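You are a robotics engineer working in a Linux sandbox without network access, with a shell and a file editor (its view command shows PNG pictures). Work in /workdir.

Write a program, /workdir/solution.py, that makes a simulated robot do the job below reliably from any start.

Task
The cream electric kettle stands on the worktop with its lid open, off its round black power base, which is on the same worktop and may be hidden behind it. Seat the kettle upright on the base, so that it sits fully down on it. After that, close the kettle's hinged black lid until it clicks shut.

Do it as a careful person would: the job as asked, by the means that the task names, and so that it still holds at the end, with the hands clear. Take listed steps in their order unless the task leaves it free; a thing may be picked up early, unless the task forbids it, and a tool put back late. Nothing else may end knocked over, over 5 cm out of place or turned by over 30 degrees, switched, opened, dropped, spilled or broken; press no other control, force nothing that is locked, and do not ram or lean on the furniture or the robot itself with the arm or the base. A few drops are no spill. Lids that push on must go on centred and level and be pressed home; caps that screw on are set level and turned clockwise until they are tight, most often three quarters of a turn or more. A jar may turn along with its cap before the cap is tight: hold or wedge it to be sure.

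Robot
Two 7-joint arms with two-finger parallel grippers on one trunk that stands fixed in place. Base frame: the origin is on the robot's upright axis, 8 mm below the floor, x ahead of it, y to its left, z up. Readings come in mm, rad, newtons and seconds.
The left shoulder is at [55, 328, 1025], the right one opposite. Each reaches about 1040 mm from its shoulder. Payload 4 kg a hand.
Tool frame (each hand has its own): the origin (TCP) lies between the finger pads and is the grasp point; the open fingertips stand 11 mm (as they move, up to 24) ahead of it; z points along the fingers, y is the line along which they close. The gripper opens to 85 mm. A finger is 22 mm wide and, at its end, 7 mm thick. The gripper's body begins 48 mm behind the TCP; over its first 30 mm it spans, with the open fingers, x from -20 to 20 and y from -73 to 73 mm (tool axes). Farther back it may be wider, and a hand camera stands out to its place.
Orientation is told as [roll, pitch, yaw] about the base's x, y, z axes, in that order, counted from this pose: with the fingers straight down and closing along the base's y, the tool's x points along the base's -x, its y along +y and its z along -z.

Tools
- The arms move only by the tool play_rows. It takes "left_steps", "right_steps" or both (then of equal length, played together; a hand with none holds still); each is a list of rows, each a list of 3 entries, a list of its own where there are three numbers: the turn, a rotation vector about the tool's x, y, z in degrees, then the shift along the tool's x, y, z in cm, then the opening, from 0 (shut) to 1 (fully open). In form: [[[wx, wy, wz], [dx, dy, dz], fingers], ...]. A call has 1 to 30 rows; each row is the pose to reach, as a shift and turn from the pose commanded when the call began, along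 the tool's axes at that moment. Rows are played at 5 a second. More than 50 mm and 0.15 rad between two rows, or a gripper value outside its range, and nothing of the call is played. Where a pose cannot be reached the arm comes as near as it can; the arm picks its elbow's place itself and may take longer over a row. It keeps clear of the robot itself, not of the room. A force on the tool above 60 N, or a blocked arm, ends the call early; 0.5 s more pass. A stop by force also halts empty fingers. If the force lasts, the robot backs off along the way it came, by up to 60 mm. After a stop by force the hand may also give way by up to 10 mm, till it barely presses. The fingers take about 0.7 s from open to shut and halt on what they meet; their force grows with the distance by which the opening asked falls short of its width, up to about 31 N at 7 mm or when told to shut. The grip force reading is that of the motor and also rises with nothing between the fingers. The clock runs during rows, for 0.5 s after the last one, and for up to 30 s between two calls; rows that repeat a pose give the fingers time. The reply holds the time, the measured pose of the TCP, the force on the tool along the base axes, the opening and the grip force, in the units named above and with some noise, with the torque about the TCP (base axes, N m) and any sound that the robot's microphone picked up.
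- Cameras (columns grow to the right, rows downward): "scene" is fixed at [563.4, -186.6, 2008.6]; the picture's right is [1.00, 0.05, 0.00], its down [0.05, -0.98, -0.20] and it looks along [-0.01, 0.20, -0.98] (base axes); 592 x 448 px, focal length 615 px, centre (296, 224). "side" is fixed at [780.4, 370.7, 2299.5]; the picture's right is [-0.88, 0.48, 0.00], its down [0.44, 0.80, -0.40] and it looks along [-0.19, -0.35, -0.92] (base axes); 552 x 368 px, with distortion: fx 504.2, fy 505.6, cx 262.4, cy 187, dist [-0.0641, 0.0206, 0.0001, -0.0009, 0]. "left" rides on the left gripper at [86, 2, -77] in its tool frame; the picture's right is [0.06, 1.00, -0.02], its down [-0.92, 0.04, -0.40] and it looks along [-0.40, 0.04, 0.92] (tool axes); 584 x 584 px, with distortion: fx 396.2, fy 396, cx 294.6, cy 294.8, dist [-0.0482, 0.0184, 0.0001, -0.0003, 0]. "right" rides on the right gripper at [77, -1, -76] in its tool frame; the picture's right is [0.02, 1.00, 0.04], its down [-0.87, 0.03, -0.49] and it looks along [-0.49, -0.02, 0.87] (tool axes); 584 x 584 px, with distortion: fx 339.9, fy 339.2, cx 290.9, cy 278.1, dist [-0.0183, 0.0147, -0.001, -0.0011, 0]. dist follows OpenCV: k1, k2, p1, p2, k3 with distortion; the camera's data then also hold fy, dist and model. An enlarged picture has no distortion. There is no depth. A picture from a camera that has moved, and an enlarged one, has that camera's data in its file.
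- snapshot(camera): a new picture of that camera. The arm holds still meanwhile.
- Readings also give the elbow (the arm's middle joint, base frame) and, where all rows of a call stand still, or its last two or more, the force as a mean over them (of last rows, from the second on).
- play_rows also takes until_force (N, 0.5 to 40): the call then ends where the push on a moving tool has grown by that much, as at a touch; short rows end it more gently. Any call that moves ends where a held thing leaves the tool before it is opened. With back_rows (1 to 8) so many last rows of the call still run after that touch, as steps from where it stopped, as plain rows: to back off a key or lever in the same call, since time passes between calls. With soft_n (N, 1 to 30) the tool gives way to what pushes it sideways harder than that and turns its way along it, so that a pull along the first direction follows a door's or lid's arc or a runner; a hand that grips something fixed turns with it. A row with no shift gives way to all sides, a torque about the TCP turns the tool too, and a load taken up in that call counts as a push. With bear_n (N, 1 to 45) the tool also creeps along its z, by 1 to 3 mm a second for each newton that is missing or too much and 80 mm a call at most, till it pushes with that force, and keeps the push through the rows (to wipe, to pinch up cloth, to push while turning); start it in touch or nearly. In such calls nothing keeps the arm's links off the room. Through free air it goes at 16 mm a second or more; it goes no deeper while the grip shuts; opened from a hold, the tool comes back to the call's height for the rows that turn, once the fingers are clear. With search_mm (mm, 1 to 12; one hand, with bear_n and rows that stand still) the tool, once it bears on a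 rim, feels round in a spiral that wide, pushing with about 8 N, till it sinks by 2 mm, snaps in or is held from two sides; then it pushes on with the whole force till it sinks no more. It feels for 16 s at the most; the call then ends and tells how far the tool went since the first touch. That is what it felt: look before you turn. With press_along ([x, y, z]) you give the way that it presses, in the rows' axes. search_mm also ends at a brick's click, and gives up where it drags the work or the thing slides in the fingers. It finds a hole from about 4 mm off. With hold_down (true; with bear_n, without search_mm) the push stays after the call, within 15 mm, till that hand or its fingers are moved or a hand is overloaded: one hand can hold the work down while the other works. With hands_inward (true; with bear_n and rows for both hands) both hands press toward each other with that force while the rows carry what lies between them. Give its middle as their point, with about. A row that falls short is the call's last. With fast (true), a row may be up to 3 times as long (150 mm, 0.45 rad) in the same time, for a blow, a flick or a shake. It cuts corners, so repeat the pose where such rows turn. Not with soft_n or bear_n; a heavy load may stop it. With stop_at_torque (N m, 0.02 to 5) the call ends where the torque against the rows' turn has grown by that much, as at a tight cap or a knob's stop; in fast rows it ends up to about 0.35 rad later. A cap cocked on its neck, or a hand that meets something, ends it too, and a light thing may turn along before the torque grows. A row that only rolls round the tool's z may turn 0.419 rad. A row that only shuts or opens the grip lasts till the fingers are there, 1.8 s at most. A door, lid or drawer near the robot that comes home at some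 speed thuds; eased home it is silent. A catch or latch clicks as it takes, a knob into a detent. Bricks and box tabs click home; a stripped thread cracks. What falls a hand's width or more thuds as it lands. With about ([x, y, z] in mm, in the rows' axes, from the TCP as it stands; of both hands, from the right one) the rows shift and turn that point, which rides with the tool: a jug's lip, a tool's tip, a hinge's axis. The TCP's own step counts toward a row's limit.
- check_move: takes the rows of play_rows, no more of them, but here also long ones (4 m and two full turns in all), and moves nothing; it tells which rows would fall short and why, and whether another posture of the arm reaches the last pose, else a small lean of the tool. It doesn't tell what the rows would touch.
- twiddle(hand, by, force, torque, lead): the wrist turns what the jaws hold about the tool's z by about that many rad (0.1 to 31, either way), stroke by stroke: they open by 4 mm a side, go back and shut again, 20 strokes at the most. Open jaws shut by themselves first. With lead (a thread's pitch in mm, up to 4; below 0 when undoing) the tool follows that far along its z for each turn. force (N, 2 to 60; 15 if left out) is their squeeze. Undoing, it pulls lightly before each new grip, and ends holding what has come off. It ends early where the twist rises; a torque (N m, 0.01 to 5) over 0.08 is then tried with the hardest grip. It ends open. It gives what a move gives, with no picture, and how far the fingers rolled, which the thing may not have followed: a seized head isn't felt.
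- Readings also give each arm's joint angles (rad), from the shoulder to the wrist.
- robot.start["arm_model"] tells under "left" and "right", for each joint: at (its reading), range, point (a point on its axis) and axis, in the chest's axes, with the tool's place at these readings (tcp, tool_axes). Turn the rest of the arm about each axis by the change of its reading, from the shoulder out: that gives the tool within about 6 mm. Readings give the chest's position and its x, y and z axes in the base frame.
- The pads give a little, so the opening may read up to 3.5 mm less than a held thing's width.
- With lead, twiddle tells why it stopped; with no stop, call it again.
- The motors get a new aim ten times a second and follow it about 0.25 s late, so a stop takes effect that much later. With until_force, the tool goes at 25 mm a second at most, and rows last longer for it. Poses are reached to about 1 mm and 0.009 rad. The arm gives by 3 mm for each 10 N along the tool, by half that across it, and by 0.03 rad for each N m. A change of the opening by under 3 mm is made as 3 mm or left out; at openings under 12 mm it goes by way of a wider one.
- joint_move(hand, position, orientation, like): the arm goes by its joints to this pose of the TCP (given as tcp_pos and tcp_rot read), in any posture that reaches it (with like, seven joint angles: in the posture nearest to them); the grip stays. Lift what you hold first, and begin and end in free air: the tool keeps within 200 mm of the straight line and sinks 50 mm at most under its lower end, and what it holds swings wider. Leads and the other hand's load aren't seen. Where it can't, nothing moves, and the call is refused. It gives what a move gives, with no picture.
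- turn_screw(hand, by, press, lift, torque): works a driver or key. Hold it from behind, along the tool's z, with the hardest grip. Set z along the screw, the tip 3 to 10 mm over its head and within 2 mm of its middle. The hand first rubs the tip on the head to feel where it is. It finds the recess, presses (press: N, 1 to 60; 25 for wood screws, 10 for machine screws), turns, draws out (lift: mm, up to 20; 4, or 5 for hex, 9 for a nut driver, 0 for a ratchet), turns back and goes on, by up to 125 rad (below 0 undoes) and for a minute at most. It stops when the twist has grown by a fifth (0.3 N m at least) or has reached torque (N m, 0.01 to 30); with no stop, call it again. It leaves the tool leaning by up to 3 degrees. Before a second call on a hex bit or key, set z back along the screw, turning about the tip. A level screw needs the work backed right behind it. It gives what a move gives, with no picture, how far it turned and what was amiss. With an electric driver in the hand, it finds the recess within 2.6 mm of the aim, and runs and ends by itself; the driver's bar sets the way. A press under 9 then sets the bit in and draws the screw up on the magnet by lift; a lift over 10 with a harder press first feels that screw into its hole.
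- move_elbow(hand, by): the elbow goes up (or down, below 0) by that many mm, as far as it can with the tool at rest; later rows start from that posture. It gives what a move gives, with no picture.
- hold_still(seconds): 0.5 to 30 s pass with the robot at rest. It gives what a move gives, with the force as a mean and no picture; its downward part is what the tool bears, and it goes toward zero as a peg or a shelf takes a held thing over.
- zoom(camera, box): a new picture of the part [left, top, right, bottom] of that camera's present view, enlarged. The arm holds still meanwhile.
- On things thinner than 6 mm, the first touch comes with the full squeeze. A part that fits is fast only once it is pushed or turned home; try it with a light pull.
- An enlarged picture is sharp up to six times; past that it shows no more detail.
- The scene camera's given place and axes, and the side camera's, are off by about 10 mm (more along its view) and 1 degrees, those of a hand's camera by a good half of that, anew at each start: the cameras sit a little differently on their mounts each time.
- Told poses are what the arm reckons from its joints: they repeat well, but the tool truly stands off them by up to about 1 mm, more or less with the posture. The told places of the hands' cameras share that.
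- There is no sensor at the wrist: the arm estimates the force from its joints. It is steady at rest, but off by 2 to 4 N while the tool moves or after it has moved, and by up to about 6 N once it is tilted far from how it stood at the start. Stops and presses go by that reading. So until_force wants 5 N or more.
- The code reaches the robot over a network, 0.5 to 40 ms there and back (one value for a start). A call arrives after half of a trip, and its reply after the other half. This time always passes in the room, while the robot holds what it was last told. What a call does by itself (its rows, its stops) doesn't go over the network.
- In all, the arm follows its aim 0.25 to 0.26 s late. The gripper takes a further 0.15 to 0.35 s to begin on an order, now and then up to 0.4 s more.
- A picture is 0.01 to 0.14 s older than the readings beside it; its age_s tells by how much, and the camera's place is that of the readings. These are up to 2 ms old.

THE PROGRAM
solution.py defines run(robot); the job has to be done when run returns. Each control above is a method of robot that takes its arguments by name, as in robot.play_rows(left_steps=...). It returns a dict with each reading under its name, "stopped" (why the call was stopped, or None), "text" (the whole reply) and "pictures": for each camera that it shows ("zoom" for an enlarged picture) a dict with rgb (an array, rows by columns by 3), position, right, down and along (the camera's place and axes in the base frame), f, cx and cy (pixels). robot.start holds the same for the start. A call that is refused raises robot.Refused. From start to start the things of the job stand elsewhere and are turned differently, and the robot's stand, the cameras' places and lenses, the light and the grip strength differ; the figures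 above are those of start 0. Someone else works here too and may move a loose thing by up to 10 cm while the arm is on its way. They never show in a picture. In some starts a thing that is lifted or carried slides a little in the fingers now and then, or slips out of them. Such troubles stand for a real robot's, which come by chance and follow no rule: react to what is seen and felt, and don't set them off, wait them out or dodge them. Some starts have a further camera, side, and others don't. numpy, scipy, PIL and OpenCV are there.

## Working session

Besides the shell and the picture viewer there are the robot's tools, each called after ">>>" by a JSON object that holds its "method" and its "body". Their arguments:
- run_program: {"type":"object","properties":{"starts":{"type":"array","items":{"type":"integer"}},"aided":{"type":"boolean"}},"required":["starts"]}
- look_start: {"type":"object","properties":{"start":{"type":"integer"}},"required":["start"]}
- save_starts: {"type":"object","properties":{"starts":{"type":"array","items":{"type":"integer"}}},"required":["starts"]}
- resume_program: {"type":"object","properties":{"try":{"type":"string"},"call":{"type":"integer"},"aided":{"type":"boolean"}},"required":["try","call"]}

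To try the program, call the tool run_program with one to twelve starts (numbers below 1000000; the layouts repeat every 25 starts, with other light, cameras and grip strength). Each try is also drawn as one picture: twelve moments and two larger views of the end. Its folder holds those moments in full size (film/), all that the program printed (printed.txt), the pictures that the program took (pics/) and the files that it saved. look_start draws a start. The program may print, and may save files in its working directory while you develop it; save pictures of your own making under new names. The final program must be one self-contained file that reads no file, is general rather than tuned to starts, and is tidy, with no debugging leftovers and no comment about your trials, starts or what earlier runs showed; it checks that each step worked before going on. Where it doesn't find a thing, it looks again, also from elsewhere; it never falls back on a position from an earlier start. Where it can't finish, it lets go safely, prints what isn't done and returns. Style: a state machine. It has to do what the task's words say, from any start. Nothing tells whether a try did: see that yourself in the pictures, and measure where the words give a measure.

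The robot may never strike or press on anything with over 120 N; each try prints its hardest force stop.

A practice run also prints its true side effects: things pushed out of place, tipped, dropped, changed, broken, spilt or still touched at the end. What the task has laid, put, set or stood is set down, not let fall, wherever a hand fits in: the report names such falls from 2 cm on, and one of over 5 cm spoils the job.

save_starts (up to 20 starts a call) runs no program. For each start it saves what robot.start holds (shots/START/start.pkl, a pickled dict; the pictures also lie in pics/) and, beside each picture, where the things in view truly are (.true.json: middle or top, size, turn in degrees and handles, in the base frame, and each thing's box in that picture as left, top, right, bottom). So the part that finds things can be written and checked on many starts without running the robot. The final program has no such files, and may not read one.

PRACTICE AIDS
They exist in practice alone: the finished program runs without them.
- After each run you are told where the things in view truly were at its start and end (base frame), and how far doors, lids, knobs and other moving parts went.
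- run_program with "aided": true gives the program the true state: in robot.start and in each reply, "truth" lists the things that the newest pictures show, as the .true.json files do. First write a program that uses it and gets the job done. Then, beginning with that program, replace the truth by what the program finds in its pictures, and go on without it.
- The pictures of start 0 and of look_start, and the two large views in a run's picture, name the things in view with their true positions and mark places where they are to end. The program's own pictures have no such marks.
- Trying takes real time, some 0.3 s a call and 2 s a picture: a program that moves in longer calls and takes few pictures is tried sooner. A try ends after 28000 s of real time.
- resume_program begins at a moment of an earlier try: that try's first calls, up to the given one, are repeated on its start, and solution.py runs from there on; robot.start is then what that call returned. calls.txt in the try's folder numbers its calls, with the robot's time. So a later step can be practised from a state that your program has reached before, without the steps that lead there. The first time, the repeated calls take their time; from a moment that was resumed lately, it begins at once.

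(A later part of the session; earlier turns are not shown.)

```bash
cd /workdir && cat src/c_arm.py src/d_sight.py
```

```text
# -------------------------------------------------------------------- arms

# Hand poses have x along the fingers, y across the jaws and z toward the camera.
TOOL_AXES = np.array([[0.0, 0.0, 1.0], [0.0, -1.0, 0.0], [1.0, 0.0, 0.0]])
TOOL_AT_ZERO = np.diag([-1.0, 1.0, -1.0])
FULL_OPENING, FINGER_LENGTH = 85.0, 23.5  # the latter from the TCP, with the jaws nearly shut
HAND_BALLS = np.array([
    (-70, 0, 0, 26), (-105, 0, 0, 42), (-155, 0, 0, 48), (-205, 0, 0, 48), (-255, 0, 0, 50),
    (-309, 0, 0, 58), (-120, 0, -50, 26), (-165, 22, 58, 30), (-165, -22, 58, 30),
    (-85, 0, 86, 28)], float)
WEIGHTS = np.array([19.4, 19.6, 11.7, 9.3])  # N, lumped at elbow, wrist, TCP and kettle


def ball_joint(turn, sign):
    """A rotation as three turns about z, y and z; the middle one has the given sign."""
    return (np.arctan2(sign * turn[1, 2], sign * turn[0, 2]), sign * np.arccos(np.clip(turn[2, 2], -1.0, 1.0)),
            np.arctan2(sign * turn[2, 1], -sign * turn[2, 0]))


class Arm:
    """One arm: its kinematics, its bulk and its moves."""

    def __init__(self, robot, side):
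        self.robot, self.side = robot, side
        self.sign = 1.0 if side == "left" else -1.0
        model = robot.start["arm_model"][side]
        chest = frame(robot.start["chest position"])
        chest[:3, :3] = np.transpose(robot.start["chest axes"])
        self.at = np.array(model["at"])
        self.range = np.array(model["range"])
        self.points = apply(chest, model["point"])
        self.axes = unit(np.array(model["axis"]) @ chest[:3, :3].T)
        self.hand = frame(apply(chest, model["tcp"]))
        self.hand[:3, :3] = chest[:3, :3] @ np.transpose(model["tool_axes"]) @ TOOL_AXES
        self.shoulder, elbow, wrist = self.points[[1, 3, 5]]
        self.upper = np.linalg.norm(elbow - self.shoulder)
        self.fore = np.linalg.norm(wrist - elbow)
        self.hand_length = np.linalg.norm(self.hand[:3, 3] - wrist)
        self.reply = robot.start
        self.opening = min(self.width, FULL_OPENING)
        self.aim = self.pose

    @property
    def pose(self):
        pose = frame(self.reply[self.side + "_tcp_pos"])
        turn = Rotation.from_euler("xyz", self.reply[self.side + "_tcp_rot"]).as_matrix()
        pose[:3, :3] = turn @ TOOL_AT_ZERO @ TOOL_AXES
        return pose

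    @property
    def joints(self):
        return np.array(self.reply[self.side + "_joint angles"])

    @property
    def width(self):
        return self.reply[self.side + "_grip_width"]

    @property
    def clicked(self):
        return "click" in str(self.reply.get("heard"))

    def forward(self, joints):
        """The hand's pose, and the joints' places and axes, at these angles."""
        chain, places, axes = np.eye(4), [], []
        turns = Rotation.from_rotvec(self.axes * (joints - self.at)[:, None]).as_matrix()
        for point, axis, turn in zip(self.points, self.axes, turns):
            places.append(apply(chain, point))
            axes.append(chain[:3, :3] @ axis)
            link = np.eye(4)
            link[:3, :3], link[:3, 3] = turn, point - turn @ point
            chain = chain @ link
        return chain @ self.hand, np.array(places), np.array(axes)

    def spare_reach(self, pose):
        wrist = apply(pose, (-self.hand_length, 0, 0))
        return self.upper + self.fore - np.linalg.norm(wrist - self.shoulder)

    def posture(self, pose, swing=0.0):
        """Joint angles for a hand pose, or None; the elbow is on top, or swung aside by `swing`."""
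        wrist = apply(pose, (-self.hand_length, 0, 0)) - self.shoulder
        for _ in range(3):
            span = min(np.linalg.norm(wrist), self.upper + self.fore - 1.0)
            cosine = (span ** 2 - self.upper ** 2 - self.fore ** 2) / (2 * self.upper * self.fore)
            bend = np.arccos(np.clip(cosine, -1.0, 1.0))
            rise = np.arctan2(self.fore * np.sin(bend), self.upper + self.fore * np.cos(bend))
            bearing, stoop = np.arctan2(wrist[1], wrist[0]), np.arctan2(np.hypot(*wrist[:2]), wrist[2]) - rise
            upper = Rotation.from_rotvec(np.radians(swing) * unit(wrist)) * Rotation.from_euler("ZY", [bearing, stoop])
            joints = np.array([*ball_joint(upper.as_matrix(), np.sign(stoop)), bend, 0.0, 0.0, 0.0])
            joints[[0, 2]] *= np.sign([self.axes[0] @ UP, self.axes[2] @ (self.points[3] - self.shoulder)])
            straight, _, axes = self.forward(joints)
            basis = np.column_stack([np.cross(axes[5], axes[4]), axes[5], axes[4]])
            joints[4:] = ball_joint(basis.T @ pose[:3, :3] @ straight[:3, :3].T @ basis, -1.0)
            joints[6] *= np.sign(axes[6] @ axes[4])
            miss = pose[:3, 3] - self.forward(joints)[0][:3, 3]
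            wrist = wrist + miss
        inside = np.all(joints > self.range[:, 0] + 0.1) and np.all(joints < self.range[:, 1] - 0.1)
        return joints if inside and np.linalg.norm(miss) < 3.0 else None

    def shoulder_torque(self, joints, kettle):
        """What the shoulder's motor bears (N m) in this posture, with the kettle at that place."""
        hand, places, axes = self.forward(joints)
        levers = np.array([places[3], places[5], hand[:3, 3], kettle]) - places[1]
        return abs(np.cross(WEIGHTS @ levers, UP) @ axes[1]) / 1000.0

    def balls(self, joints=None):
        """Balls (x, y, z, radius) that fill the fingers, the hand and the arm."""
        hand, places, _ = self.forward(self.joints if joints is None else joints)
        half = self.width / 2
        finger = np.array([(10, half + 4, 0, 14), (-8, half + 5, 0, 15),
                           (-30, half + 14, 0, 19), (-60, half / 2 + 33, 0, 25)])
        balls = np.vstack([finger, finger * (1, -1, 1, 1), HAND_BALLS])
        balls[:, :3] = apply(hand, balls[:, :3])
        links = np.vstack([np.linspace(places[1], places[3], 7), np.linspace(places[3], places[5], 6)])
        return np.vstack([balls, np.column_stack([links, np.full(len(links), 55.0)])])

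    def rows(self, poses):
        """Rows of play_rows that lead through these hand poses."""
        rows = []
        for pose in poses:
            step = np.linalg.inv(self.aim) @ pose
            turn = TOOL_AXES @ Rotation.from_matrix(step[:3, :3]).as_rotvec(degrees=True)
            shift = TOOL_AXES @ step[:3, 3] / 10.0
            rows.append([turn.tolist(), shift.tolist(), self.opening / FULL_OPENING])
        return rows

    def note(self, reply, aim):
        """Take in the reply to a move; tell whether the move ran to its end."""
        self.reply = reply
        done = not reply["stopped"] and "out of reach" not in reply["text"]
        self.aim = aim if done else self.pose
        return done

    def follow(self, poses, **options):
        for first in range(0, len(poses), 30):
            part = poses[first:first + 30]
            reply = self.robot.play_rows(**{self.side + "_steps": self.rows(part)}, **options)
            if not self.note(reply, part[-1]):
                return False
        return True

    def glide(self, goal, pace=12.0, about=np.eye(4), **options):
        """Move with a soft start and end, so that the frame `about` of the hand goes straight."""
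        a, b = self.aim @ about, goal @ about
        count = steps(a, b, pace, pace / 3) + 1
        shares = (1 - np.cos(np.pi * np.arange(1, count + 1) / count)) / 2
        back = np.linalg.inv(about)
        return self.follow([between(a, b, share) @ back for share in shares], **options)

    def grip(self, opening):
        self.opening = opening
        self.follow([self.aim] * 3)

    def hop(self, pose, joints):
        """A short move by the joints, into the given posture."""
        turn = Rotation.from_matrix(pose[:3, :3] @ TOOL_AXES @ TOOL_AT_ZERO).as_euler("xyz")
        reply = self.robot.joint_move(hand=self.side, position=pose[:3, 3].tolist(),
                                      orientation=turn.tolist(), like=joints.tolist())
        if not self.note(reply, pose):
            raise Setback("the %s arm was stopped on its way" % self.side)

    def swing(self, angle):
        """Swing the elbow to this angle with the hand at rest, unless the wrist would have to flip."""
        goal = self.posture(self.aim, angle)
        change = np.inf if goal is None else np.abs(goal - self.joints).max()
        if change < 2.4:
            for joints in np.linspace(self.joints, goal, 1 + round(change / 0.25))[1:]:
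                self.hop(self.aim, joints)


# ------------------------------------------------------------------- sight

USUAL_WORKTOP = 908.0
SEARCH_SPACE = [(430, 1090), (-300, 300), (0, 290)]
SEARCH_TILES = [(x, y) for x in (600, 900) for y in (-150, 150)]
TILE = 300.0
BEARINGS = 12
STRONG_EDGE, WEAK_EDGE = 0.16, 0.035  # steps in light at dark pieces and at pale ones
LEAST_POINTS, LEAST_SHARES = 20, np.array([0.45, 0.55, 0.4])  # of an outline that must meet an edge

# A chord of the seat: the bearing and distance of its middle from the base's, and how plainly it shows.
Cord = namedtuple("Cord", "bearing distance plainness")
Fit = namedtuple("Fit", "layout learnt doubt borne_out")
# Points on an outline: the corners that each lies between, its share of the way, its piece,
# the picture's direction from dark to light, and whether a dark piece lies on one side.
Outline = namedtuple("Outline", "ends share piece normal dark")


def chosen(outline, keep):
    return Outline(*[column[keep] for column in outline])


def spots(outline, corners):
    first, second = corners[outline.ends.T]
    return first + outline.share[:, None] * (second - first)


def nudge(change):
    """The pose that a shift and a rotation vector make."""
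    pose = np.eye(4)
    pose[:3, :3], pose[:3, 3] = Rotation.from_rotvec(np.radians(change[3:])).as_matrix(), change[:3]
    return pose


def camera_pose(picture):
    pose = frame(picture["position"])
    axes = np.column_stack([picture["right"], picture["down"], picture["along"]])
    pose[:3, :3] = Rotation.from_matrix(axes).as_matrix()
    return pose


class View:
    """One enlarged picture, and what it says about outlines."""

    def __init__(self, camera, picture, error, robot_balls, middle):
        self.camera, self.told = camera, camera_pose(picture)
        self.pose = self.told @ nudge(error)
        self.focal, self.centre = picture["f"], np.array([picture["cx"], picture["cy"]]) - 0.5
        self.scale = self.focal / np.linalg.norm(middle - self.pose[:3, 3])
        grey = cv2.GaussianBlur(np.mean(picture["rgb"], axis=2, dtype=np.float32), (0, 0), 0.8)
        self.light = np.sqrt((grey + 4) / np.float32(np.percentile(grey, 85) + 4))
        self.size = np.array(grey.shape[::-1])
        self.clear = self.past(robot_balls)
        self.edges = self.edge_maps()

    def project(self, points):
        local = (points - self.pose[:3, 3]) @ self.pose[:3, :3]
        depth = np.maximum(local[..., 2], 1.0)
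        return self.centre + self.focal * local[..., :2] / depth[..., None], depth

    def rays(self, pixels):
        return np.insert((pixels - self.centre) / self.focal, 2, 1.0, axis=-1) @ self.pose[:3, :3].T

    def cells(self, pixels):
        """Rows and columns of pixels; those outside the picture go to its rim."""
        whole = np.clip(np.rint(pixels), 0, self.size - 1).astype(int)
        return whole[..., 1], whole[..., 0]

    def past(self, balls):
        """A mask of the pixels that look past all these balls, less the picture's rim."""
        grid = np.stack(np.meshgrid(*[np.arange(1.5, n, 4) for n in self.size]), axis=-1)
        toward, radius = balls[:, :3] - self.pose[:3, 3], balls[:, 3] + 3
        grazing = np.sum(toward ** 2, axis=1) - radius ** 2
        hidden = np.any(unit(self.rays(grid)) @ toward[grazing > 0].T > np.sqrt(grazing[grazing > 0]), axis=-1)
        clear = cv2.resize(np.uint8(~hidden), tuple(self.size.tolist()), interpolation=cv2.INTER_NEAREST)
        return np.pad(clear[4:-4, 4:-4], 4)

    def edge_maps(self):
        """How much each pixel speaks for or against a pale or a dark outline near it, by bearing."""
        light = cv2.GaussianBlur(self.light, (0, 0), 1.0)
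        slopes = [cv2.Sobel(light, cv2.CV_32F, *order, scale=0.5) for order in ((1, 0), (0, 1))]
        step, bearing = cv2.cartToPolar(*slopes)
        width = 2 * int(np.clip(round(4 * self.scale), 1, 8)) + 1
        disc = cv2.getStructuringElement(cv2.MORPH_ELLIPSE, (width, width))
        near = np.array([cv2.blur(cv2.dilate(step * (np.cos(bearing - turn) > 0.92), disc), (3, 3))
                         for turn in np.arange(BEARINGS, dtype=np.float32) * 2 * np.pi / BEARINGS])
        either = np.maximum(near, np.roll(near, BEARINGS // 2, axis=0))
        return np.array([0.5 * (np.minimum(either / (2 * WEAK_EDGE), 1) - 0.6),
                         np.minimum(near / (2 * STRONG_EDGE), 1) - 0.35])

    def streaks(self):
        """A mask of the pixels on or beside something as thin as a cord."""
        grey = np.uint8(np.minimum(250 * self.light, 255))
        fine, coarse = cv2.GaussianBlur(grey, (0, 0), 0.8 * self.scale), cv2.medianBlur(grey, int(12 * self.scale) | 1)
        return cv2.dilate(cv2.absdiff(fine, coarse), np.ones((int(4 * self.scale) + 1,) * 2)) > 5

    def outline(self, shapes, layout, owners, spacing):
        """Points where these things should show an edge, as far as they do not hide each other."""
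        corners = shapes.placed(layout)
        pixels, depth = self.project(corners)
        ends, shares = [np.empty((0, 2), int)], [np.empty(0)]
        for piece in np.flatnonzero(np.isin(shapes.owner, owners) & (shapes.shade != VAGUE)):
            own = np.flatnonzero(shapes.piece == piece)
            if depth[own].min() > 20:
                hull = own[cv2.convexHull(np.float32(pixels[own]), returnPoints=False).ravel()]
                sides = np.column_stack([hull, np.roll(hull, -1)])
                lengths = np.linalg.norm(pixels[sides[:, 1]] - pixels[hull], axis=1) * depth[hull] / self.focal
                run = np.append(0, np.cumsum(lengths))
                marks = np.interp(np.arange(spacing / 2, run[-1] - 0.01, spacing), run, np.arange(len(run)))
                ends.append(sides[marks.astype(int)])
                shares.append(marks % 1)
        ends = np.vstack(ends)
        outward = unit(pixels[ends[:, 1]] - pixels[ends[:, 0]])[:, ::-1] * (1, -1)
        line = Outline(ends, np.concatenate(shares), shapes.piece[ends[:, 0]], outward, None)
        at, far = self.project(spots(line, corners))
        beside = self.rays(at + outward * (1.5 * self.focal / far)[:, None])
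        piece, hit = shapes.first_hit(layout, owners, self.pose[:3, 3], beside)
        inner, outer = shapes.shade[line.piece], np.where(np.isfinite(hit), shapes.shade[piece], PALE)
        line = line._replace(normal=outward * outer[:, None], dark=inner != outer)
        return chosen(line, (hit > far - 2) & (outer != VAGUE) & (np.maximum(inner, outer) == PALE))

    def support(self, line, points):
        """How well the picture bears out an outline, for each set of places of its points."""
        bearing = np.rint(np.arctan2(line.normal[:, 1], line.normal[:, 0]) / (2 * np.pi) * BEARINGS).astype(int)
        rows, columns = self.cells(self.project(points)[0])
        votes = self.edges[line.dark.astype(int), bearing % BEARINGS, rows, columns]
        return np.sum(votes * self.clear[rows, columns], axis=-1)

    def nearest_edges(self, line, points, reach):
        """The pixel of the edge within reach of each point, and whether there is one."""
        at, far = self.project(points)
        across = line.normal * (self.focal / far)[:, None]
        marks = np.arange(-reach - 2, reach + 2.1, 0.5)
        light = 0
        for aside in (-1.2, 0, 1.2):
            path = (at + aside * across[:, ::-1] * (1, -1))[:, None] + marks[:, None] * across[:, None]
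            light = light + map_coordinates(self.light, [path[..., 1], path[..., 0]], order=1, mode="nearest") / 3
        step = gaussian_filter1d(light, 1.2, axis=1, order=1, mode="nearest") * 7
        step = np.where(line.dark[:, None], step / STRONG_EDGE, np.abs(step) / WEAK_EDGE)
        before, here, after = step[:, 3:-5], step[:, 4:-4], step[:, 5:-3]
        peaks = (here >= before) & (here > after) & (here > 0.5)
        worth = peaks * np.minimum(here, 3.0) * (1 - 0.6 * (marks[4:-4] / reach) ** 2)
        best = np.arange(len(at)), worth.argmax(axis=1)
        fine = (after - before)[best] / np.maximum(2 * (2 * here - before - after)[best], 1e-6)
        found = peaks[best]
        return at + (found * (marks[4:-4][best[1]] + 0.5 * fine))[:, None] * across, found


class Sight:
    """Keeps track of kettle, lid and base, and learns each camera's error as it goes."""

    def __init__(self, robot, arms):
        self.robot, self.arms, self.shapes = robot, arms, Shapes()
        self.cameras = dict(robot.start["pictures"])
        self.mounts = {arm.side: (arm, np.linalg.inv(arm.pose) @ camera_pose(self.cameras[arm.side]))
                       for arm in arms}
        spread = [[3.5] * 3 + [0.4] * 3 if camera in self.mounts else [8, 8, 14] + [0.8] * 3
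                  for camera in self.cameras]
        drift = [[0.5] * 3 + [0.05] * 3 if camera in self.mounts else [0.1] * 3 + [0.01] * 3
                 for camera in self.cameras]
        # What is learnt: the worktop's height, then six numbers for each camera.
        self.learnt = np.append(USUAL_WORKTOP, np.zeros(6 * len(self.cameras)))
        self.doubt = np.diag(np.append(25.0, spread) ** 2)
        self.drift = np.diag(np.append(0.1, drift) ** 2)
        self.layout = self.first = self.last_views = None

    def error(self, learnt, camera):
        return learnt[1:].reshape(-1, 6)[list(self.cameras).index(camera)]

    def correct(self, views, learnt):
        for view in views:
            view.pose = view.told @ nudge(self.error(learnt, view.camera))

    def views(self, region):
        """An enlarged picture of these points from each camera that faces them."""
        balls, views = np.vstack([arm.balls() for arm in self.arms]), []
        for camera, picture in self.cameras.items():
            arm, mount = self.mounts.get(camera, (None, None))
            local = apply(np.linalg.inv(arm.pose @ mount if arm else camera_pose(picture)), region)
            pixels = picture["f"] * local[:, :2] / np.maximum(local[:, 2:], 1.0) + (picture["cx"], picture["cy"])
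            low, high = np.clip([pixels.min(axis=0) - 12, pixels.max(axis=0) + 12], 0, picture["rgb"].shape[1::-1])
            if np.all(high - low > 30) and local[:, 2].max() > 0:
                shot = self.robot.zoom(camera=camera, box=[int(edge) for edge in (*low, *high)])
                views.append(View(camera, shot["pictures"]["zoom"], self.error(self.learnt, camera),
                                  balls, region.mean(axis=0)))
        return views

    def sweep(self, views, guesses, owners):
        """Slide each guess over its tile; give the best, its shift, and each view's own further shift."""
        marks = np.arange(-TILE / 2 - 18, TILE / 2 + 19, 8)
        shifts = np.stack(np.meshgrid(marks, marks, 0.0), axis=-1)
        slack = 3 if self.layout is None else 1
        best = (-np.inf,)
        for guess in guesses:
            corners, sheets = self.shapes.placed(guess), []
            for view in views:
                line = view.outline(self.shapes, guess, owners, 14.0)
                sheets.append(view.support(line, spots(line, corners) + shifts))
            total = sum(maximum_filter(sheet, 2 * slack + 1) + 0.1 * sheet for sheet in sheets)
            if total.max() > best[0]:
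                best = total.max(), guess, shifts.reshape(-1, 3)[total.argmax()], sheets
        _, guess, shift, sheets = best
        further = shifts.reshape(-1, 3) - shift
        near = np.abs(further).max(axis=1) <= 8 * slack + 1
        return guess, shift, [further[near][sheet.ravel()[near].argmax()] for sheet in sheets]

    def search(self, views, expected, lid):
        """A rough layout from no knowledge but that the things are in front of the robot."""
        height = self.learnt[0]
        guesses = [Layout(np.zeros(3), frame((x, y, height), yaw), lid)
                   for x, y in SEARCH_TILES for yaw in range(0, 360, 12)]
        layout, shift, kettle_shifts = self.sweep(views, guesses + [expected] * bool(expected), (KETTLE, LID))
        layout = layout._replace(kettle=shifted(layout.kettle, shift))
        guesses = [layout._replace(base=np.array([x, y, height])) for x, y in SEARCH_TILES]
        layout, shift, base_shifts = self.sweep(views, guesses, (BASE,))
        return layout._replace(base=layout.base + shift), np.stack([base_shifts, kettle_shifts, kettle_shifts], 1)

    def jiggle(self, views, guess):
        """Shift and tilt the kettle to where the pictures bear it out best."""
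        choices = np.array(list(itertools.product((0, -1, 1), repeat=6))) * np.repeat([1, 0.5], 3)
        for stride in (10, 7, 7, 4, 4, 2):
            middle = guess.kettle @ frame((30, 0, 140))
            moves = middle @ np.array([nudge(stride * choice) for choice in choices]) @ np.linalg.inv(middle)
            corners, total = self.shapes.placed(guess), 0
            for view in views:
                line = view.outline(self.shapes, guess, (KETTLE, LID), 10.0)
                points = spots(line, corners) @ moves[:, :3, :3].transpose(0, 2, 1) + moves[:, None, :3, 3]
                total = total + view.support(line, points)
            guess = guess._replace(kettle=moves[np.argmax(total)] @ guess.kettle)
        return guess

    def lid_support(self, views, layout):
        corners, total, count = self.shapes.placed(layout), 0, 1
        for view in views:
            line = view.outline(self.shapes, layout, (KETTLE, LID), 6.0)
            line = chosen(line, self.shapes.owner[line.piece] == LID)
            total, count = total + view.support(line, spots(line, corners)), count + len(line.piece)
        return total / count

    def match(self, view, layout, reach, shifts=np.zeros((3, 3))):
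        """The outline points that a view shows, the edge found for each, and whether one was."""
        line = view.outline(self.shapes, layout, (BASE, KETTLE, LID), 4.0)
        points = spots(line, self.shapes.placed(layout)) + shifts[self.shapes.owner[line.piece]]
        shown = view.clear[view.cells(view.project(points)[0])] > 0
        line = chosen(line, shown)
        return (line, *view.nearest_edges(line, points[shown], reach))

    def misses(self, views, matches, layout):
        """How far each outline point lies from its edge."""
        corners, misses = self.shapes.placed(layout), []
        for view, (line, edge, _) in zip(views, matches):
            at, far = view.project(spots(line, corners))
            misses.append(np.sum((at - edge) * line.normal, axis=1) * far / view.focal)
        return np.concatenate(misses)

    def fit(self, views, guess, standing, shifts=None):
        """Fit the things, the worktop's height and the cameras' errors to the edges."""
        def unpack(state):
            self.correct(views, state[9:])
            kettle = guess.kettle @ nudge(state[2:8])
            if standing:
                kettle = frame((*kettle[:2, 3], state[9]), angles(kettle)[0])
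            return Layout(np.append(guess.base[:2] + state[:2], state[9]), kettle, guess.lid + state[8])

        state = prior = np.append(np.zeros(9), self.learnt)
        firmness = np.linalg.inv(block_diag(np.diag([20.0 ** 2] * 8 + [4.0 ** 2]), self.doubt + self.drift))
        shifts = np.zeros((len(views), 3, 3)) if shifts is None else shifts
        for reach in (12, 8, 5, 4, 3, 3):
            layout = unpack(state)
            matches = [self.match(view, layout, reach, shift) for view, shift in zip(views, shifts)]
            shifts = np.zeros_like(shifts)
            trust = np.concatenate([found * np.where(line.dark, 0.4, 0.05) for line, _, found in matches])
            miss = self.misses(views, matches, layout)
            slopes = np.array([(self.misses(views, matches, unpack(state + change)) - miss) / 0.01
                               for change in 0.01 * np.eye(len(state))])
            weight = trust
            for _ in range(6):
                normal = (slopes * weight) @ slopes.T + firmness
                change = np.linalg.solve(normal, firmness @ (prior - state) - (slopes * weight) @ miss)
                weight = trust / (1 + ((miss + change @ slopes) / (0.25 * reach)) ** 2)
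            state = state + change
        layout = unpack(state)
        close = (trust > 0) & (np.abs(self.misses(views, matches, layout)) < 1.5)
        owner = np.concatenate([np.where(line.dark, self.shapes.owner[line.piece], -1) for line, _, _ in matches])
        counts = np.array([(close[owner == thing].sum(), np.sum(owner == thing)) for thing in (BASE, KETTLE, LID)])
        borne_out = counts[:, 0] >= np.maximum(LEAST_POINTS, LEAST_SHARES * counts[:, 1])
        return Fit(layout, state[9:], np.linalg.inv(normal)[9:, 9:], borne_out)

    def settle(self, views, guess, standing, shifts=None):
        """Refine a guess, and keep it if the pictures bear out every thing."""
        # The dark mouth looks much like a lid that is down, so the upright lid is tried first.
        fit = self.fit(views, guess._replace(lid=LID_OPEN), standing, shifts)
        if not fit.borne_out[LID]:
            lid = max(np.arange(LID_RESTING, LID_OPEN + 6, 6),
                      key=lambda angle: self.lid_support(views, fit.layout._replace(lid=angle)))
            fit = self.fit(views, guess._replace(lid=lid), standing, shifts)
        if fit.borne_out.all():
            self.layout, self.learnt, self.doubt = fit[:3]
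            self.first, self.last_views = self.first or fit.layout, views
        return fit.borne_out.all()

    def look(self, expected, standing):
        """Find the things where they are expected or else anywhere; tell whether they were found."""
        if expected:
            corners = self.shapes.placed(expected._replace(lid=LID_OPEN))
            views = self.views(np.vstack([corners + shift for shift in 25 * np.vstack([np.eye(3), -np.eye(3)])]))
            if views and self.settle(views, self.jiggle(views, expected), standing):
                return True
        views = self.views(np.array(list(itertools.product(*SEARCH_SPACE))) + self.learnt[0] * UP)
        for lid in (LID_OPEN, LID_RESTING) if views else ():
            guess, shifts = self.search(views, expected, lid)
            if self.layout:
                guess, shifts = self.jiggle(views, guess), None
            if self.settle(views, guess, standing, shifts):
                return True
            self.correct(views, self.learnt)
        return False

    def cord(self, views):
        """The line across the seat on which these views agree best that a cord lies there."""
        self.correct(views, self.learnt)
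        base, bearings, distances = self.layout.base, np.arange(0, 360, 4), np.arange(0, 67, 3)
        chords = np.stack(np.meshgrid(distances, np.arange(-64, 65, 8), np.arange(22, 47, 5), indexing="ij"), -1)
        points = np.array([apply(frame(base, bearing), chords) for bearing in bearings])
        shown, streaked = 1.0, 0.0
        for view in views:
            eye, cells = view.pose[:3, 3], view.cells(view.project(points)[0])
            behind = eye + (points - eye) * (base[2] + SEAT_HEIGHT - eye[2]) / (points - eye)[..., 2:]
            clear = (view.clear & view.past(kettle_balls(self.layout)))[cells]
            clear = clear * (np.linalg.norm((behind - base)[..., :2], axis=-1) < 70)
            shown, streaked = shown + clear, streaked + clear * view.streaks()[cells]
        inside = np.linalg.norm(chords[:, :, 0, :2], axis=-1) < 70
        plainness = np.sum((streaked / shown).max(axis=-1) * inside, axis=-1) / (inside.sum(axis=-1) + 6)
        turn, out = np.unravel_index(plainness.argmax(), plainness.shape)
        return Cord(bearings[turn], distances[out], plainness.max())
```

```bash
cd /workdir && cat dev/trace.py dev/crop.py lg.sh mk.sh; ls runs runs/013_start13 | head -120
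```

```text
# ---- development tracing
import pickle, time
np.set_printoptions(precision=1,suppress=True,linewidth=200)
CRUTCH=False
import builtins
def print(*a):
    with open('log.txt','a') as f: builtins.print(*a,file=f)
    if str(a[0]).startswith(('Setback','The ','Not ','  PLAN')): builtins.print(*a)
def _tl(tr,old):
    base,ket,lid=old if old else (None,None,None); T={x['name']:x for x in tr}
    if 'kettle' in T:
        x=T['kettle'];a=np.radians(x['yaw']); ket=frame(np.array([x['centre'][0],x['centre'][1],x['foot_top_z'][0] if x['tilt']==0 else x['centre'][2]-98])-31.5*np.array([np.cos(a),np.sin(a),0]),x['yaw']); _tl.tilt=x['tilt']
    if 'kettle lid' in T: lid=T['kettle lid']['now']
    for x in tr:
        if x['name']=='kettle base': _tl.byaw=x['yaw']; base=np.array(x['top'])-16.6*UP if 'top' in x else np.array(x['centre'])-12*UP
    return Layout(base,ket,lid)
class _Robot:
    def __init__(s,r): s.r=r; s.start=r.start; s.Refused=r.Refused; s.shots=[]; s.T=None
    def __getattr__(s,n):
        def call(**k):
            try: L=getattr(s.r,n)(**k)
            except s.Refused as e: print('    REFUSED',n,e); raise
            if n=='zoom':
                s.shots.append((k['camera'],L['pictures']['zoom'],L.get('truth')))
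                if 'truth' in L: s.T=_tl(L['truth'],s.T)
            else:
                h=k.get('hand') or ('left' if 'left_steps' in k else 'right')
                if n=='play_rows' or L['stopped'] or L.get('heard'): print('   ',n[:4],h,L['t'],L[h+'_tcp_pos'],'F',L[h+'_wrist_force'],'w',L[h+'_grip_width'],L[h+'_grip_force'],np.array(L[h+'_joint angles']),L['stopped'] or '',L.get('heard',''),'OOR' if 'out of reach' in L['text'] else '', L['text'].split('chest axes')[-1].split('\n',1)[-1] if 'bear_n' in k else '')
            return L
        return call
_views,_look,_fit,_run,_next=Sight.views,Sight.look,Sight.fit,run,Planner.next_move
def views(s,region):
    s.robot.shots=[]; v=_views(s,region); s.rec.append(dict(shots=s.robot.shots,middle=region.mean(0))); return v
def look(s,expected=None,standing=False):
    s.rec=[]; t=time.process_time(); ok=_look(s,expected,standing); T=s.robot.T; n=s.n=getattr(s,'n',-1)+1
    pickle.dump(dict(rec=s.rec,balls=np.vstack([a.balls() for a in s.arms]),expected=expected and tuple(expected),standing=standing,truth=T and tuple(T)),open('look%02d.pkl'%n,'wb'))
    L=s.last[2]; txt='  look %d %s x%d %s %.1fs'%(n,ok,len(s.rec),s.quality,time.process_time()-t)
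    if T:
        txt+=' ERR base %s ket %s yaw %.1f lean %.1f/%s lid %.1f/%.1f'%(L.base-T.base,L.kettle[:3,3]-T.kettle[:3,3],wrap(angles(L.kettle)[0]-angles(T.kettle)[0]),lean(L.kettle),_tl.tilt,L.lid,T.lid)
        txt+=' byaw %s %s'%(_tl.byaw,T.base[:2])
        if CRUTCH: s.layout=T; s.first=s.first or T; ok=True
    else: txt+=' base %s ket %s yaw %.1f lean %.1f lid %.1f'%(L.base,L.kettle[:3,3],angles(L.kettle)[0],lean(L.kettle),L.lid)
    print(txt); return ok
_match=Sight.match
def match(s,*a):
    m=_match(s,*a); s.ms.append(m); return m
def fit(s,views,*a):
    s.ms=[]; f=_fit(s,views,*a); M=s.ms[-len(views):]; s.last=(views,M,f.layout)
    close=np.concatenate([m[2] for m in M])&(abs(s.misses(views,M,f.layout))<1.5); o=np.concatenate([np.where(m[0].dark,s.shapes.owner[m[0].piece],-1) for m in M])
    s.quality=[(int(close[o==k].sum()),int((o==k).sum())) for k in range(3)]; return f
Sight.match,Sight.fit=match,fit
def next_move(s,*a):
    t=time.process_time(); m=_next(s,*a); print('  PLAN %.1f'%m.worth,m.arm.side,'offset %.0f'%wrap(angles(m.grip)[0]-180),'from',s.sight.layout.kettle[:3,3],'%.0f'%angles(s.sight.layout.kettle)[0],'to',m.goal[:3,3],'%.0f'%angles(m.goal)[0],'swing',m.swing,'%.1fs'%(time.process_time()-t)); return m
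Sight.views,Sight.look,Planner.next_move=views,look,next_move
_cord=Sight.cord
def cord(s,v):
    c=_cord(s,v); print('  PLAN cord %d %d %.2f'%c); return c
Sight.cord=cord
def _state(name):
    f=getattr(Job,name)
    def g(s): print(name.upper()); return f(s)
    g.__name__=name; setattr(Job,name,g)
for _n in 'unfold survey clear_cord make_room approach grasp lift carry lower release tip_lid press_lid finish recover give_up'.split(): _state(_n)
def run(robot):
    pickle.dump({k:v for k,v in robot.start.items()},open('start.pkl','wb')); _run(_Robot(robot))
# crop.py RUN cams n1 n2 ... : crops round the base
import pickle,cv2,numpy as np,sys
run=sys.argv[1]; cams=sys.argv[2].split(','); ims=[]
for n in map(int,sys.argv[3:]):
    d=pickle.load(open('/workdir/runs/%s/look%02d.pkl'%(run,n),'rb')); b=(d['truth'] or d['expected'])[0]+(30,30,30)
    for c,p,_ in d['rec'][0]['shots']:
        if c not in cams: continue
        l=(b-p['position'])@np.column_stack([p['right'],p['down'],p['along']]); u=p['f']*l[:2]/l[2]+(p['cx'],p['cy']); s=1.05/(p['f']/l[2])
        im=cv2.warpAffine(np.uint8(255*(p['rgb']/255.)**0.5),np.array([[s,0,180-s*u[0]],[0,s,180-s*u[1]]]),(360,360),flags=cv2.INTER_CUBIC)[:,:,::-1].copy()
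        cv2.putText(im,'%d %s'%(n,c),(4,16),0,0.5,(0,255,255),1); ims.append(im)
while len(ims)%4: ims.append(ims[0]*0)
cv2.imwrite('/workdir/pics/m.png',np.vstack([np.hstack(ims[i:i+4]) for i in range(0,len(ims),4)]))
#!/bin/bash
# compact log: lg.sh RUN [from] [to]
sed -n "/^${2:-APPROACH}/,/^${3:-FINISH}/p" /workdir/runs/$1/log.txt | sed -E 's/ +/ /g; s/\[\(.*\)\] [0-9.]+s//; s/play //; s/\[ /[/g; s/ \]/]/g; s/stopped in row ([0-9]+) \([a-z ]+\): (.{30}).*/STOP\1 \2/; s/: \[\[.*//' | grep -v '^CARRY$' | cut -c1-${W:-170}
#!/bin/bash
# mk.sh [trace|crutch]
cd /workdir; cat src/a_head.py src/b_shape.py src/c_arm.py src/d_sight.py src/e_plan.py src/f_job.py > solution.py
[ "$1" = trace ] && cat dev/trace.py >> solution.py
[ "$1" = crutch ] && sed 's/^CRUTCH=False/CRUTCH=True/' dev/trace.py >> solution.py
python3 -c "import ast;ast.parse(open('solution.py').read())"; wc -l solution.py
runs:
002_start10
003_start10
004_start10
005_start10
006_start10
006_start3
007_start3
008_start3
009_start3
010_start0
010_start1
010_start2
010_start4
011_start0
011_start1
011_start3
011_start5
011_start6
011_start9
012_start10
012_start11
012_start12
012_start13
012_start6
012_start7
012_start8
012_start9
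013_start13

runs/013_start13:
calls.txt
film
film.png
log.txt
look00.pkl
look01.pkl
look02.pkl
look03.pkl
look04.pkl
look05.pkl
look06.pkl
look07.pkl
look08.pkl
look09.pkl
look10.pkl
look11.pkl
look12.pkl
look13.pkl
look14.pkl
look15.pkl
look16.pkl
look17.pkl
look18.pkl
look19.pkl
look20.pkl
look21.pkl
look22.pkl
look23.pkl
look24.pkl
look25.pkl
look26.pkl
look27.pkl
look28.pkl
look29.pkl
look30.pkl
look31.pkl
look32.pkl
look33.pkl
look34.pkl
look35.pkl
pics
printed.txt
solution.py
start.pkl
```

```bash
cd /workdir && export OMP_NUM_THREADS=1 && python3 dev/crop.py 013_start13 side,scene 14 15 16 17 28 29 30 31 32 33 34 35 && W=230 ./lg.sh 013_start13 CLEAR_CORD GIVE_UP | head -90
```

```text
CLEAR_CORD
MAKE_ROOM
 PLAN 14.6 left offset 94 from [620.9 84.4 918.3] 1 to [604.3 59.9 918.3] 105 swing 0 1.7s
 left 102.6 [399.9, 210.3, 1260.1] F [0.4, -2.3, -0.6] w 50.5 0.0 [0.2 -0.6 0. 2.1 2.8 -0.6 2.3] 
 look 3 True x1  ERR base [1.3 0.9 -1.] ket [1.3 1.2 -1.] yaw -0.2 lean 0.0/0 lid 81.6/82.0 byaw 98.0 [891. 67.]
 look 4 True x1  ERR base [1.3 0.8 -0.9] ket [1.4 1.2 -0.9] yaw -0.2 lean 0.0/0 lid 81.3/82.0 byaw 98.0 [891. 67.]
GRASP
 left 153.6 [705.2, 135.2, 1098.0] F [-0.2, -2.1, -3.7] w 50.5 0.0 [-0.2 1. -0. 1.1 1.6 -1.6 -2.6] 
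 look 5 True x1  ERR base [1.2 0.8 -0.9] ket [1.4 1.2 -0.9] yaw -0.2 lean 0.0/0 lid 81.4/82.0 byaw 98.0 [891. 67.]
 left 156.7 [708.2, 90.3, 1097.4] F [0.5, -2.8, -2.4] w 50.5 0.2 [-0.1 1. -0. 1.1 1.6 -1.6 -2.6] 
 look 6 True x1  ERR base [1.2 0.8 -0.9] ket [1.3 1.2 -0.9] yaw -0.1 lean 0.0/0 lid 81.6/82.0 byaw 98.0 [891. 67.]
 left 159.0 [708.6, 91.1, 1097.3] F [0.0, -2.2, -3.6] w 39.1 0.0 [-0.1 1. -0. 1.1 1.6 -1.6 -2.6] 
 left 160.7 [708.5, 91.4, 1097.1] F [-0.5, -2.4, -1.5] w 39.1 0.1 [-0.1 1. -0. 1.1 1.6 -1.6 -2.8] 
 left 162.2 [709.0, 91.5, 1098.7] F [1.2, -1.3, 1.0] w 28.8 36.3 [-0.1 1. -0. 1.1 1.6 -1.6 -2.8] 
LIFT
 left 163.5 [709.4, 91.4, 1108.5] F [0.1, -2.7, -11.1] w 28.8 35.7 [-0.1 1. -0. 1.1 1.6 -1.6 -2.8] 
 look 7 True x1  ERR base [1.2 0.7 -0.9] ket [0.1 1.5 -1.7] yaw -0.4 lean 0.5/1 lid 81.7/81.9 byaw 98.0 [891. 67.]
 left 167.7 [661.1, 146.5, 1114.2] F [0.6, -3.2, -9.6] w 26.7 35.8 [0. 0.5 -0. 2.2 0.6 -1.1 -2.] 
 look 8 True x1  ERR base [1.1 0.5 -0.9] ket [-3.8 -4.1 1.6] yaw -0.1 lean 4.2/4 lid 81.1/81.9 byaw 98.0 [891. 67.]
 left 172.0 [575.3, 146.2, 1113.8] F [0.5, -2.9, -8.1] w 26.7 36.0 [1. 0.5 0.1 2.1 -1.3 -1.3 -1.2] 
 look 9 True x1  ERR base [0.9 0.5 -0.9] ket [1.9 0.5 -0.5] yaw 0.1 lean 0.5/1 lid 82.7/81.8 byaw 98.0 [891. 67.]
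LOWER
 left 174.4 [574.6, 147.9, 1098.5] F [-0.1, -1.9, -4.5] w 26.7 35.8 [1. 0.6 0.1 2.1 -1.3 -1.4 -1.3] 
 look 10 True x1  ERR base [1. 0.6 -0.9] ket [1.2 0.1 -1.6] yaw 0.1 lean 0.5/1 lid 82.8/81.8 byaw 98.0 [891. 67.]
RELEASE
 left 177.1 [574.8, 147.9, 1098.5] F [0.2, -2.0, -0.5] w 38.8 0.0 [1. 0.6 0.1 2.1 -1.3 -1.4 -1.3] 
 left 178.4 [577.0, 143.7, 1097.5] F [1.4, -2.8, -1.3] w 38.8 0.1 [1. 0.6 0.1 2.1 -1.3 -1.4 -1.2] 
 left 179.9 [577.0, 143.7, 1097.6] F [1.1, -2.7, -1.6] w 49.9 0.0 [1. 0.6 0.1 2.1 -1.3 -1.4 -1.2] 
 left 184.7 [482.5, 111.3, 1097.1] F [0.3, -3.1, -0.4] w 49.9 0.0 [1.2 0.5 0.1 2.2 -1.5 -1.5 -1.2] 
 look 11 True x1  ERR base [1.1 0.6 -0.9] ket [0.7 0.8 -0.9] yaw 0.4 lean 0.1/0 lid 82.3/81.8 byaw 98.0 [891. 67.]
CLEAR_CORD
 left 187.0 [482.7, 111.4, 1097.0] F [0.3, -3.0, -0.3] w 34.1 0.1 [1.2 0.5 0.1 2.2 -1.5 -1.5 -1.2] 
 look 12 True x1  ERR base [1.3 0.7 -0.2] ket [0.8 1.3 -0.9] yaw 0.4 lean 0.3/0 lid 82.7/81.8 byaw 98.0 [891. 67.]
 look 13 True x1  ERR base [1.2 0.8 -0.1] ket [0.7 1.5 -1.] yaw 0.4 lean 0.4/0 lid 82.9/81.8 byaw 98.0 [891. 67.]
 look 14 True x1  ERR base [1.2 0.8 -0.1] ket [0.7 1.5 -1.2] yaw 0.3 lean 0.5/0 lid 83.2/81.8 byaw 98.0 [891. 67.]
 left 226.5 [858.6, 117.2, 970.7] F [0.5, -2.4, 0.9] w 33.5 0.1 [0.1 0.9 0. 1. 2.5 -0.6 -0.3] 
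 look 15 True x1  ERR base [1.3 0.6 -0.1] ket [0.7 1.5 -1.2] yaw 0.4 lean 0.5/0 lid 83.5/81.8 byaw 98.0 [891. 67.]
 left 229.4 [873.9, 87.1, 970.7] F [-0.8, 1.2, 3.2] w 34.1 0.1 [0.2 0.9 0.1 0.9 2.5 -0.6 -0.4] 
 look 16 False x2  ERR base [1.8 1.3 -0.2] ket [1.1 0. -0.1] yaw 0.3 lean 0.2/0 lid 81.9/81.8 byaw 105.0 [911. 41.]
 look 17 False x2  ERR base [1.1 1.7 -0.2] ket [1.6 -0.1 -0.8] yaw 0.3 lean 0.3/0 lid 81.7/81.8 byaw 105.0 [912. 40.]
 look 18 False x2  ERR base [0.7 1.9 -0.3] ket [-0.2 0.6 0.2] yaw 0.4 lean 0.2/0 lid 82.2/81.8 byaw 105.0 [912. 40.]
Setback in clear_cord: kettle or base was not found
RECOVER
SURVEY
 look 19 True x2  ERR base [2.2 0.7 -0.4] ket [1.4 0.5 -0.2] yaw 0.4 lean 0.1/0 lid 82.3/81.8 byaw -165.0 [912. 40.]
 look 20 True x1  ERR base [1.1 1.4 -0.6] ket [0.3 1.2 0.5] yaw 0.4 lean 0.3/0 lid 82.2/81.8 byaw -165.0 [912. 40.]
 look 21 True x1  ERR base [1.3 1. -0.9] ket [0.6 0.6 -0.2] yaw 0.4 lean 0.2/0 lid 82.6/81.8 byaw -165.0 [912. 40.]
 PLAN cord 124 42 0.52
CLEAR_CORD
 left 373.6 [399.9, 209.2, 1259.2] F [0.3, -2.6, -0.2] w 34.1 0.0 [0.2 -0.6 -0. 2.1 2.8 -0.6 2.3] 
Setback in clear_cord: the left arm has no free way
RECOVER
SURVEY
 look 22 True x1  ERR base [1.3 1.4 -1.] ket [0.8 0.7 -0.3] yaw 0.5 lean 0.2/0 lid 82.6/81.8 byaw -165.0 [912. 40.]
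 look 23 True x1  ERR base [1.2 1.4 -1.1] ket [0.4 1. 0.1] yaw 0.4 lean 0.3/0 lid 82.3/81.8 byaw -165.0 [912. 40.]
 look 24 True x1  ERR base [1.5 1. -1.4] ket [0.7 0.5 -0.4] yaw 0.4 lean 0.2/0 lid 82.7/81.8 byaw -165.0 [912. 40.]
 PLAN cord 136 45 0.62
CLEAR_CORD
 left 482.7 [399.9, 209.9, 1260.4] F [0.0, -2.8, -0.3] w 34.1 0.1 [0.2 -0.6 0. 2.1 2.8 -0.6 2.3] 
 look 25 True x1  ERR base [1.7 1.1 -0.8] ket [0.9 0.4 -0.4] yaw 0.4 lean 0.1/0 lid 82.3/81.8 byaw 105.0 [912. 40.]
 look 26 True x1  ERR base [1.4 1. -0.7] ket [0.9 0.3 -0.4] yaw 0.3 lean 0.1/0 lid 82.2/81.8 byaw 105.0 [912. 40.]
 look 27 True x1  ERR base [1.4 1. -0.7] ket [0.9 0.4 -0.7] yaw 0.4 lean 0.3/0 lid 82.7/81.8 byaw 105.0 [912. 40.]
 left 537.8 [863.9, 89.2, 969.8] F [1.1, -2.0, -0.3] w 34.1 0.2 [0.1 1. 0. 0.9 2.4 -0.7 -0.5] 
 look 28 True x1  ERR base [1.4 1. -0.7] ket [0.8 0.3 -0.5] yaw 0.4 lean 0.2/0 lid 82.6/81.8 byaw 105.0 [912. 40.]
 left 540.6 [887.6, 65.4, 969.3] F [-0.1, -1.6, -0.4] w 34.1 0.1 [0.2 1.1 0.1 0.7 2.5 -0.8 -0.6] 
 look 29 True x1  ERR base [1.9 0.5 -0.7] ket [0.7 0.3 -0.5] yaw 0.3 lean 0.2/0 lid 82.6/81.8 byaw 105.0 [912. 40.]
 left 543.1 [887.5, 65.6, 969.2] F [-0.5, -1.5, -0.6] w 2.5 34.5 [0.2 1.1 0.1 0.7 2.5 -0.8 -0.6] 
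 look 30 True x1  ERR base [1.9 0.5 -0.7] ket [0.8 0.2 -0.6] yaw 0.3 lean 0.2/0 lid 82.7/81.8 byaw 105.0 [912. 40.]
 left 545.0 [879.9, 73.9, 974.6] F [-0.2, -2.4, -0.4] w 2.5 34.1 [0.2 1. 0.1 0.7 2.5 -0.8 -0.6] 
 look 31 True x1  ERR base [1.8 0.9 -0.7] ket [0.7 0.2 -0.7] yaw 0.3 lean 0.2/0 lid 82.8/81.8 byaw 103.0 [914. 42.]
 left 549.8 [844.0, 141.3, 974.8] F [5.1, -2.1, -0.4] w 2.5 33.8 [0. 0.9 -0. 1. 2.4 -0.7 -0.4] STOP14 the force on the tool changed 
 look 32 True x2  ERR base [1.7 1.7 -0.8] ket [1. -0.3 -0.6] yaw 0.3 lean 0.1/0 lid 82.0/81.8 byaw 83.0 [893. 73.]
 left 558.7 [843.6, 149.2, 966.8] F [7.0, -1.7, 0.8] w 2.5 34.6 [0. 0.9 -0. 1. 2.4 -0.7 -0.4] STOP5 the force on the tool changed 
 look 33 True x1  ERR base [1.4 0.2 -0.7] ket [0.8 0.4 -0.5] yaw 0.3 lean 0.2/0 lid 82.4/81.8 byaw 83.0 [892. 75.]
 left 561.7 [844.6, 148.9, 968.9] F [0.4, -2.4, -0.1] w 14.3 0.1 [0. 0.9 -0. 1. 2.4 -0.7 -0.4] 
 look 34 True x1  ERR base [1.2 1.1 -0.7] ket [0.7 0.4 -0.6] yaw 0.3 lean 0.2/0 lid 82.5/81.8 byaw 82.0 [891. 76.]
 left 565.1 [819.2, 181.8, 1004.8] F [25.7, -2.6, -2.2] w 15.5 5.3 [-0. 0.8 -0. 1.1 2.4 -0.8 -0.3] 
 look 35 True x2  ERR base [1.6 0.9 -1.8] ket [1.1 0.1 -0.8] yaw 0.3 lean 0.0/0 lid 82.1/81.8 byaw 66.0 [871. 114.]
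 join left 573.5 [826.3, 226.5, 1053.8] F [27.8, -5.5, -1.5] w 15.2 9.1 [-0. 0.7 0. 1.1 2.4 -0.8 -0.3] stopped (left hand): the force on the tool passed its limit at 72 N (the readings are from after the stop); the commanded pose 
 join left 575.1 [832.3, 221.8, 1073.9] F [14.5, -6.0, -5.6] w 14.9 3.6 [-0. 0.7 0. 1. 2.4 -0.8 -0.4] stopped (left hand): the arm was blocked; the commanded pose is now the measured one 
Setback in clear_cord: the left arm was stopped on its way
RECOVER
 join left 576.3 [824.0, 220.0, 1045.4] F [19.5, -6.3, -10.0] w 16.1 8.0 [-0. 0.8 0.1 1.1 2.3 -0.9 -0.5] stopped (left hand): the force on the tool passed its limit at 67 N (the readings are from after the stop); the commanded pos
 join left 577.8 [830.2, 217.0, 1080.5] F [19.7, -5.8, -6.6] w 15.5 6.2 [-0. 0.7 0.1 1. 2.3 -0.9 -0.5] stopped (left hand): the arm was blocked; the commanded pose is now the measured one 
Setback in recover: the left arm was stopped on its way
RECOVER
 join left 579.0 [823.2, 216.8, 1048.5] F [21.1, -6.0, -8.6] w 15.5 9.0 [-0. 0.8 0.1 1. 2.3 -0.9 -0.6] stopped (left hand): the force on the tool passed its limit at 67 N (the readings are from after the stop); the commanded pose 
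 join left 580.6 [830.5, 213.6, 1078.6] F [14.6, -4.5, -4.9] w 14.3 6.4 [-0. 0.8 0.1 1. 2.3 -0.9 -0.6] stopped (left hand): the arm was blocked; the commanded pose is now the measured one 
Setback in recover: the left arm was stopped on its way
RECOVER
```

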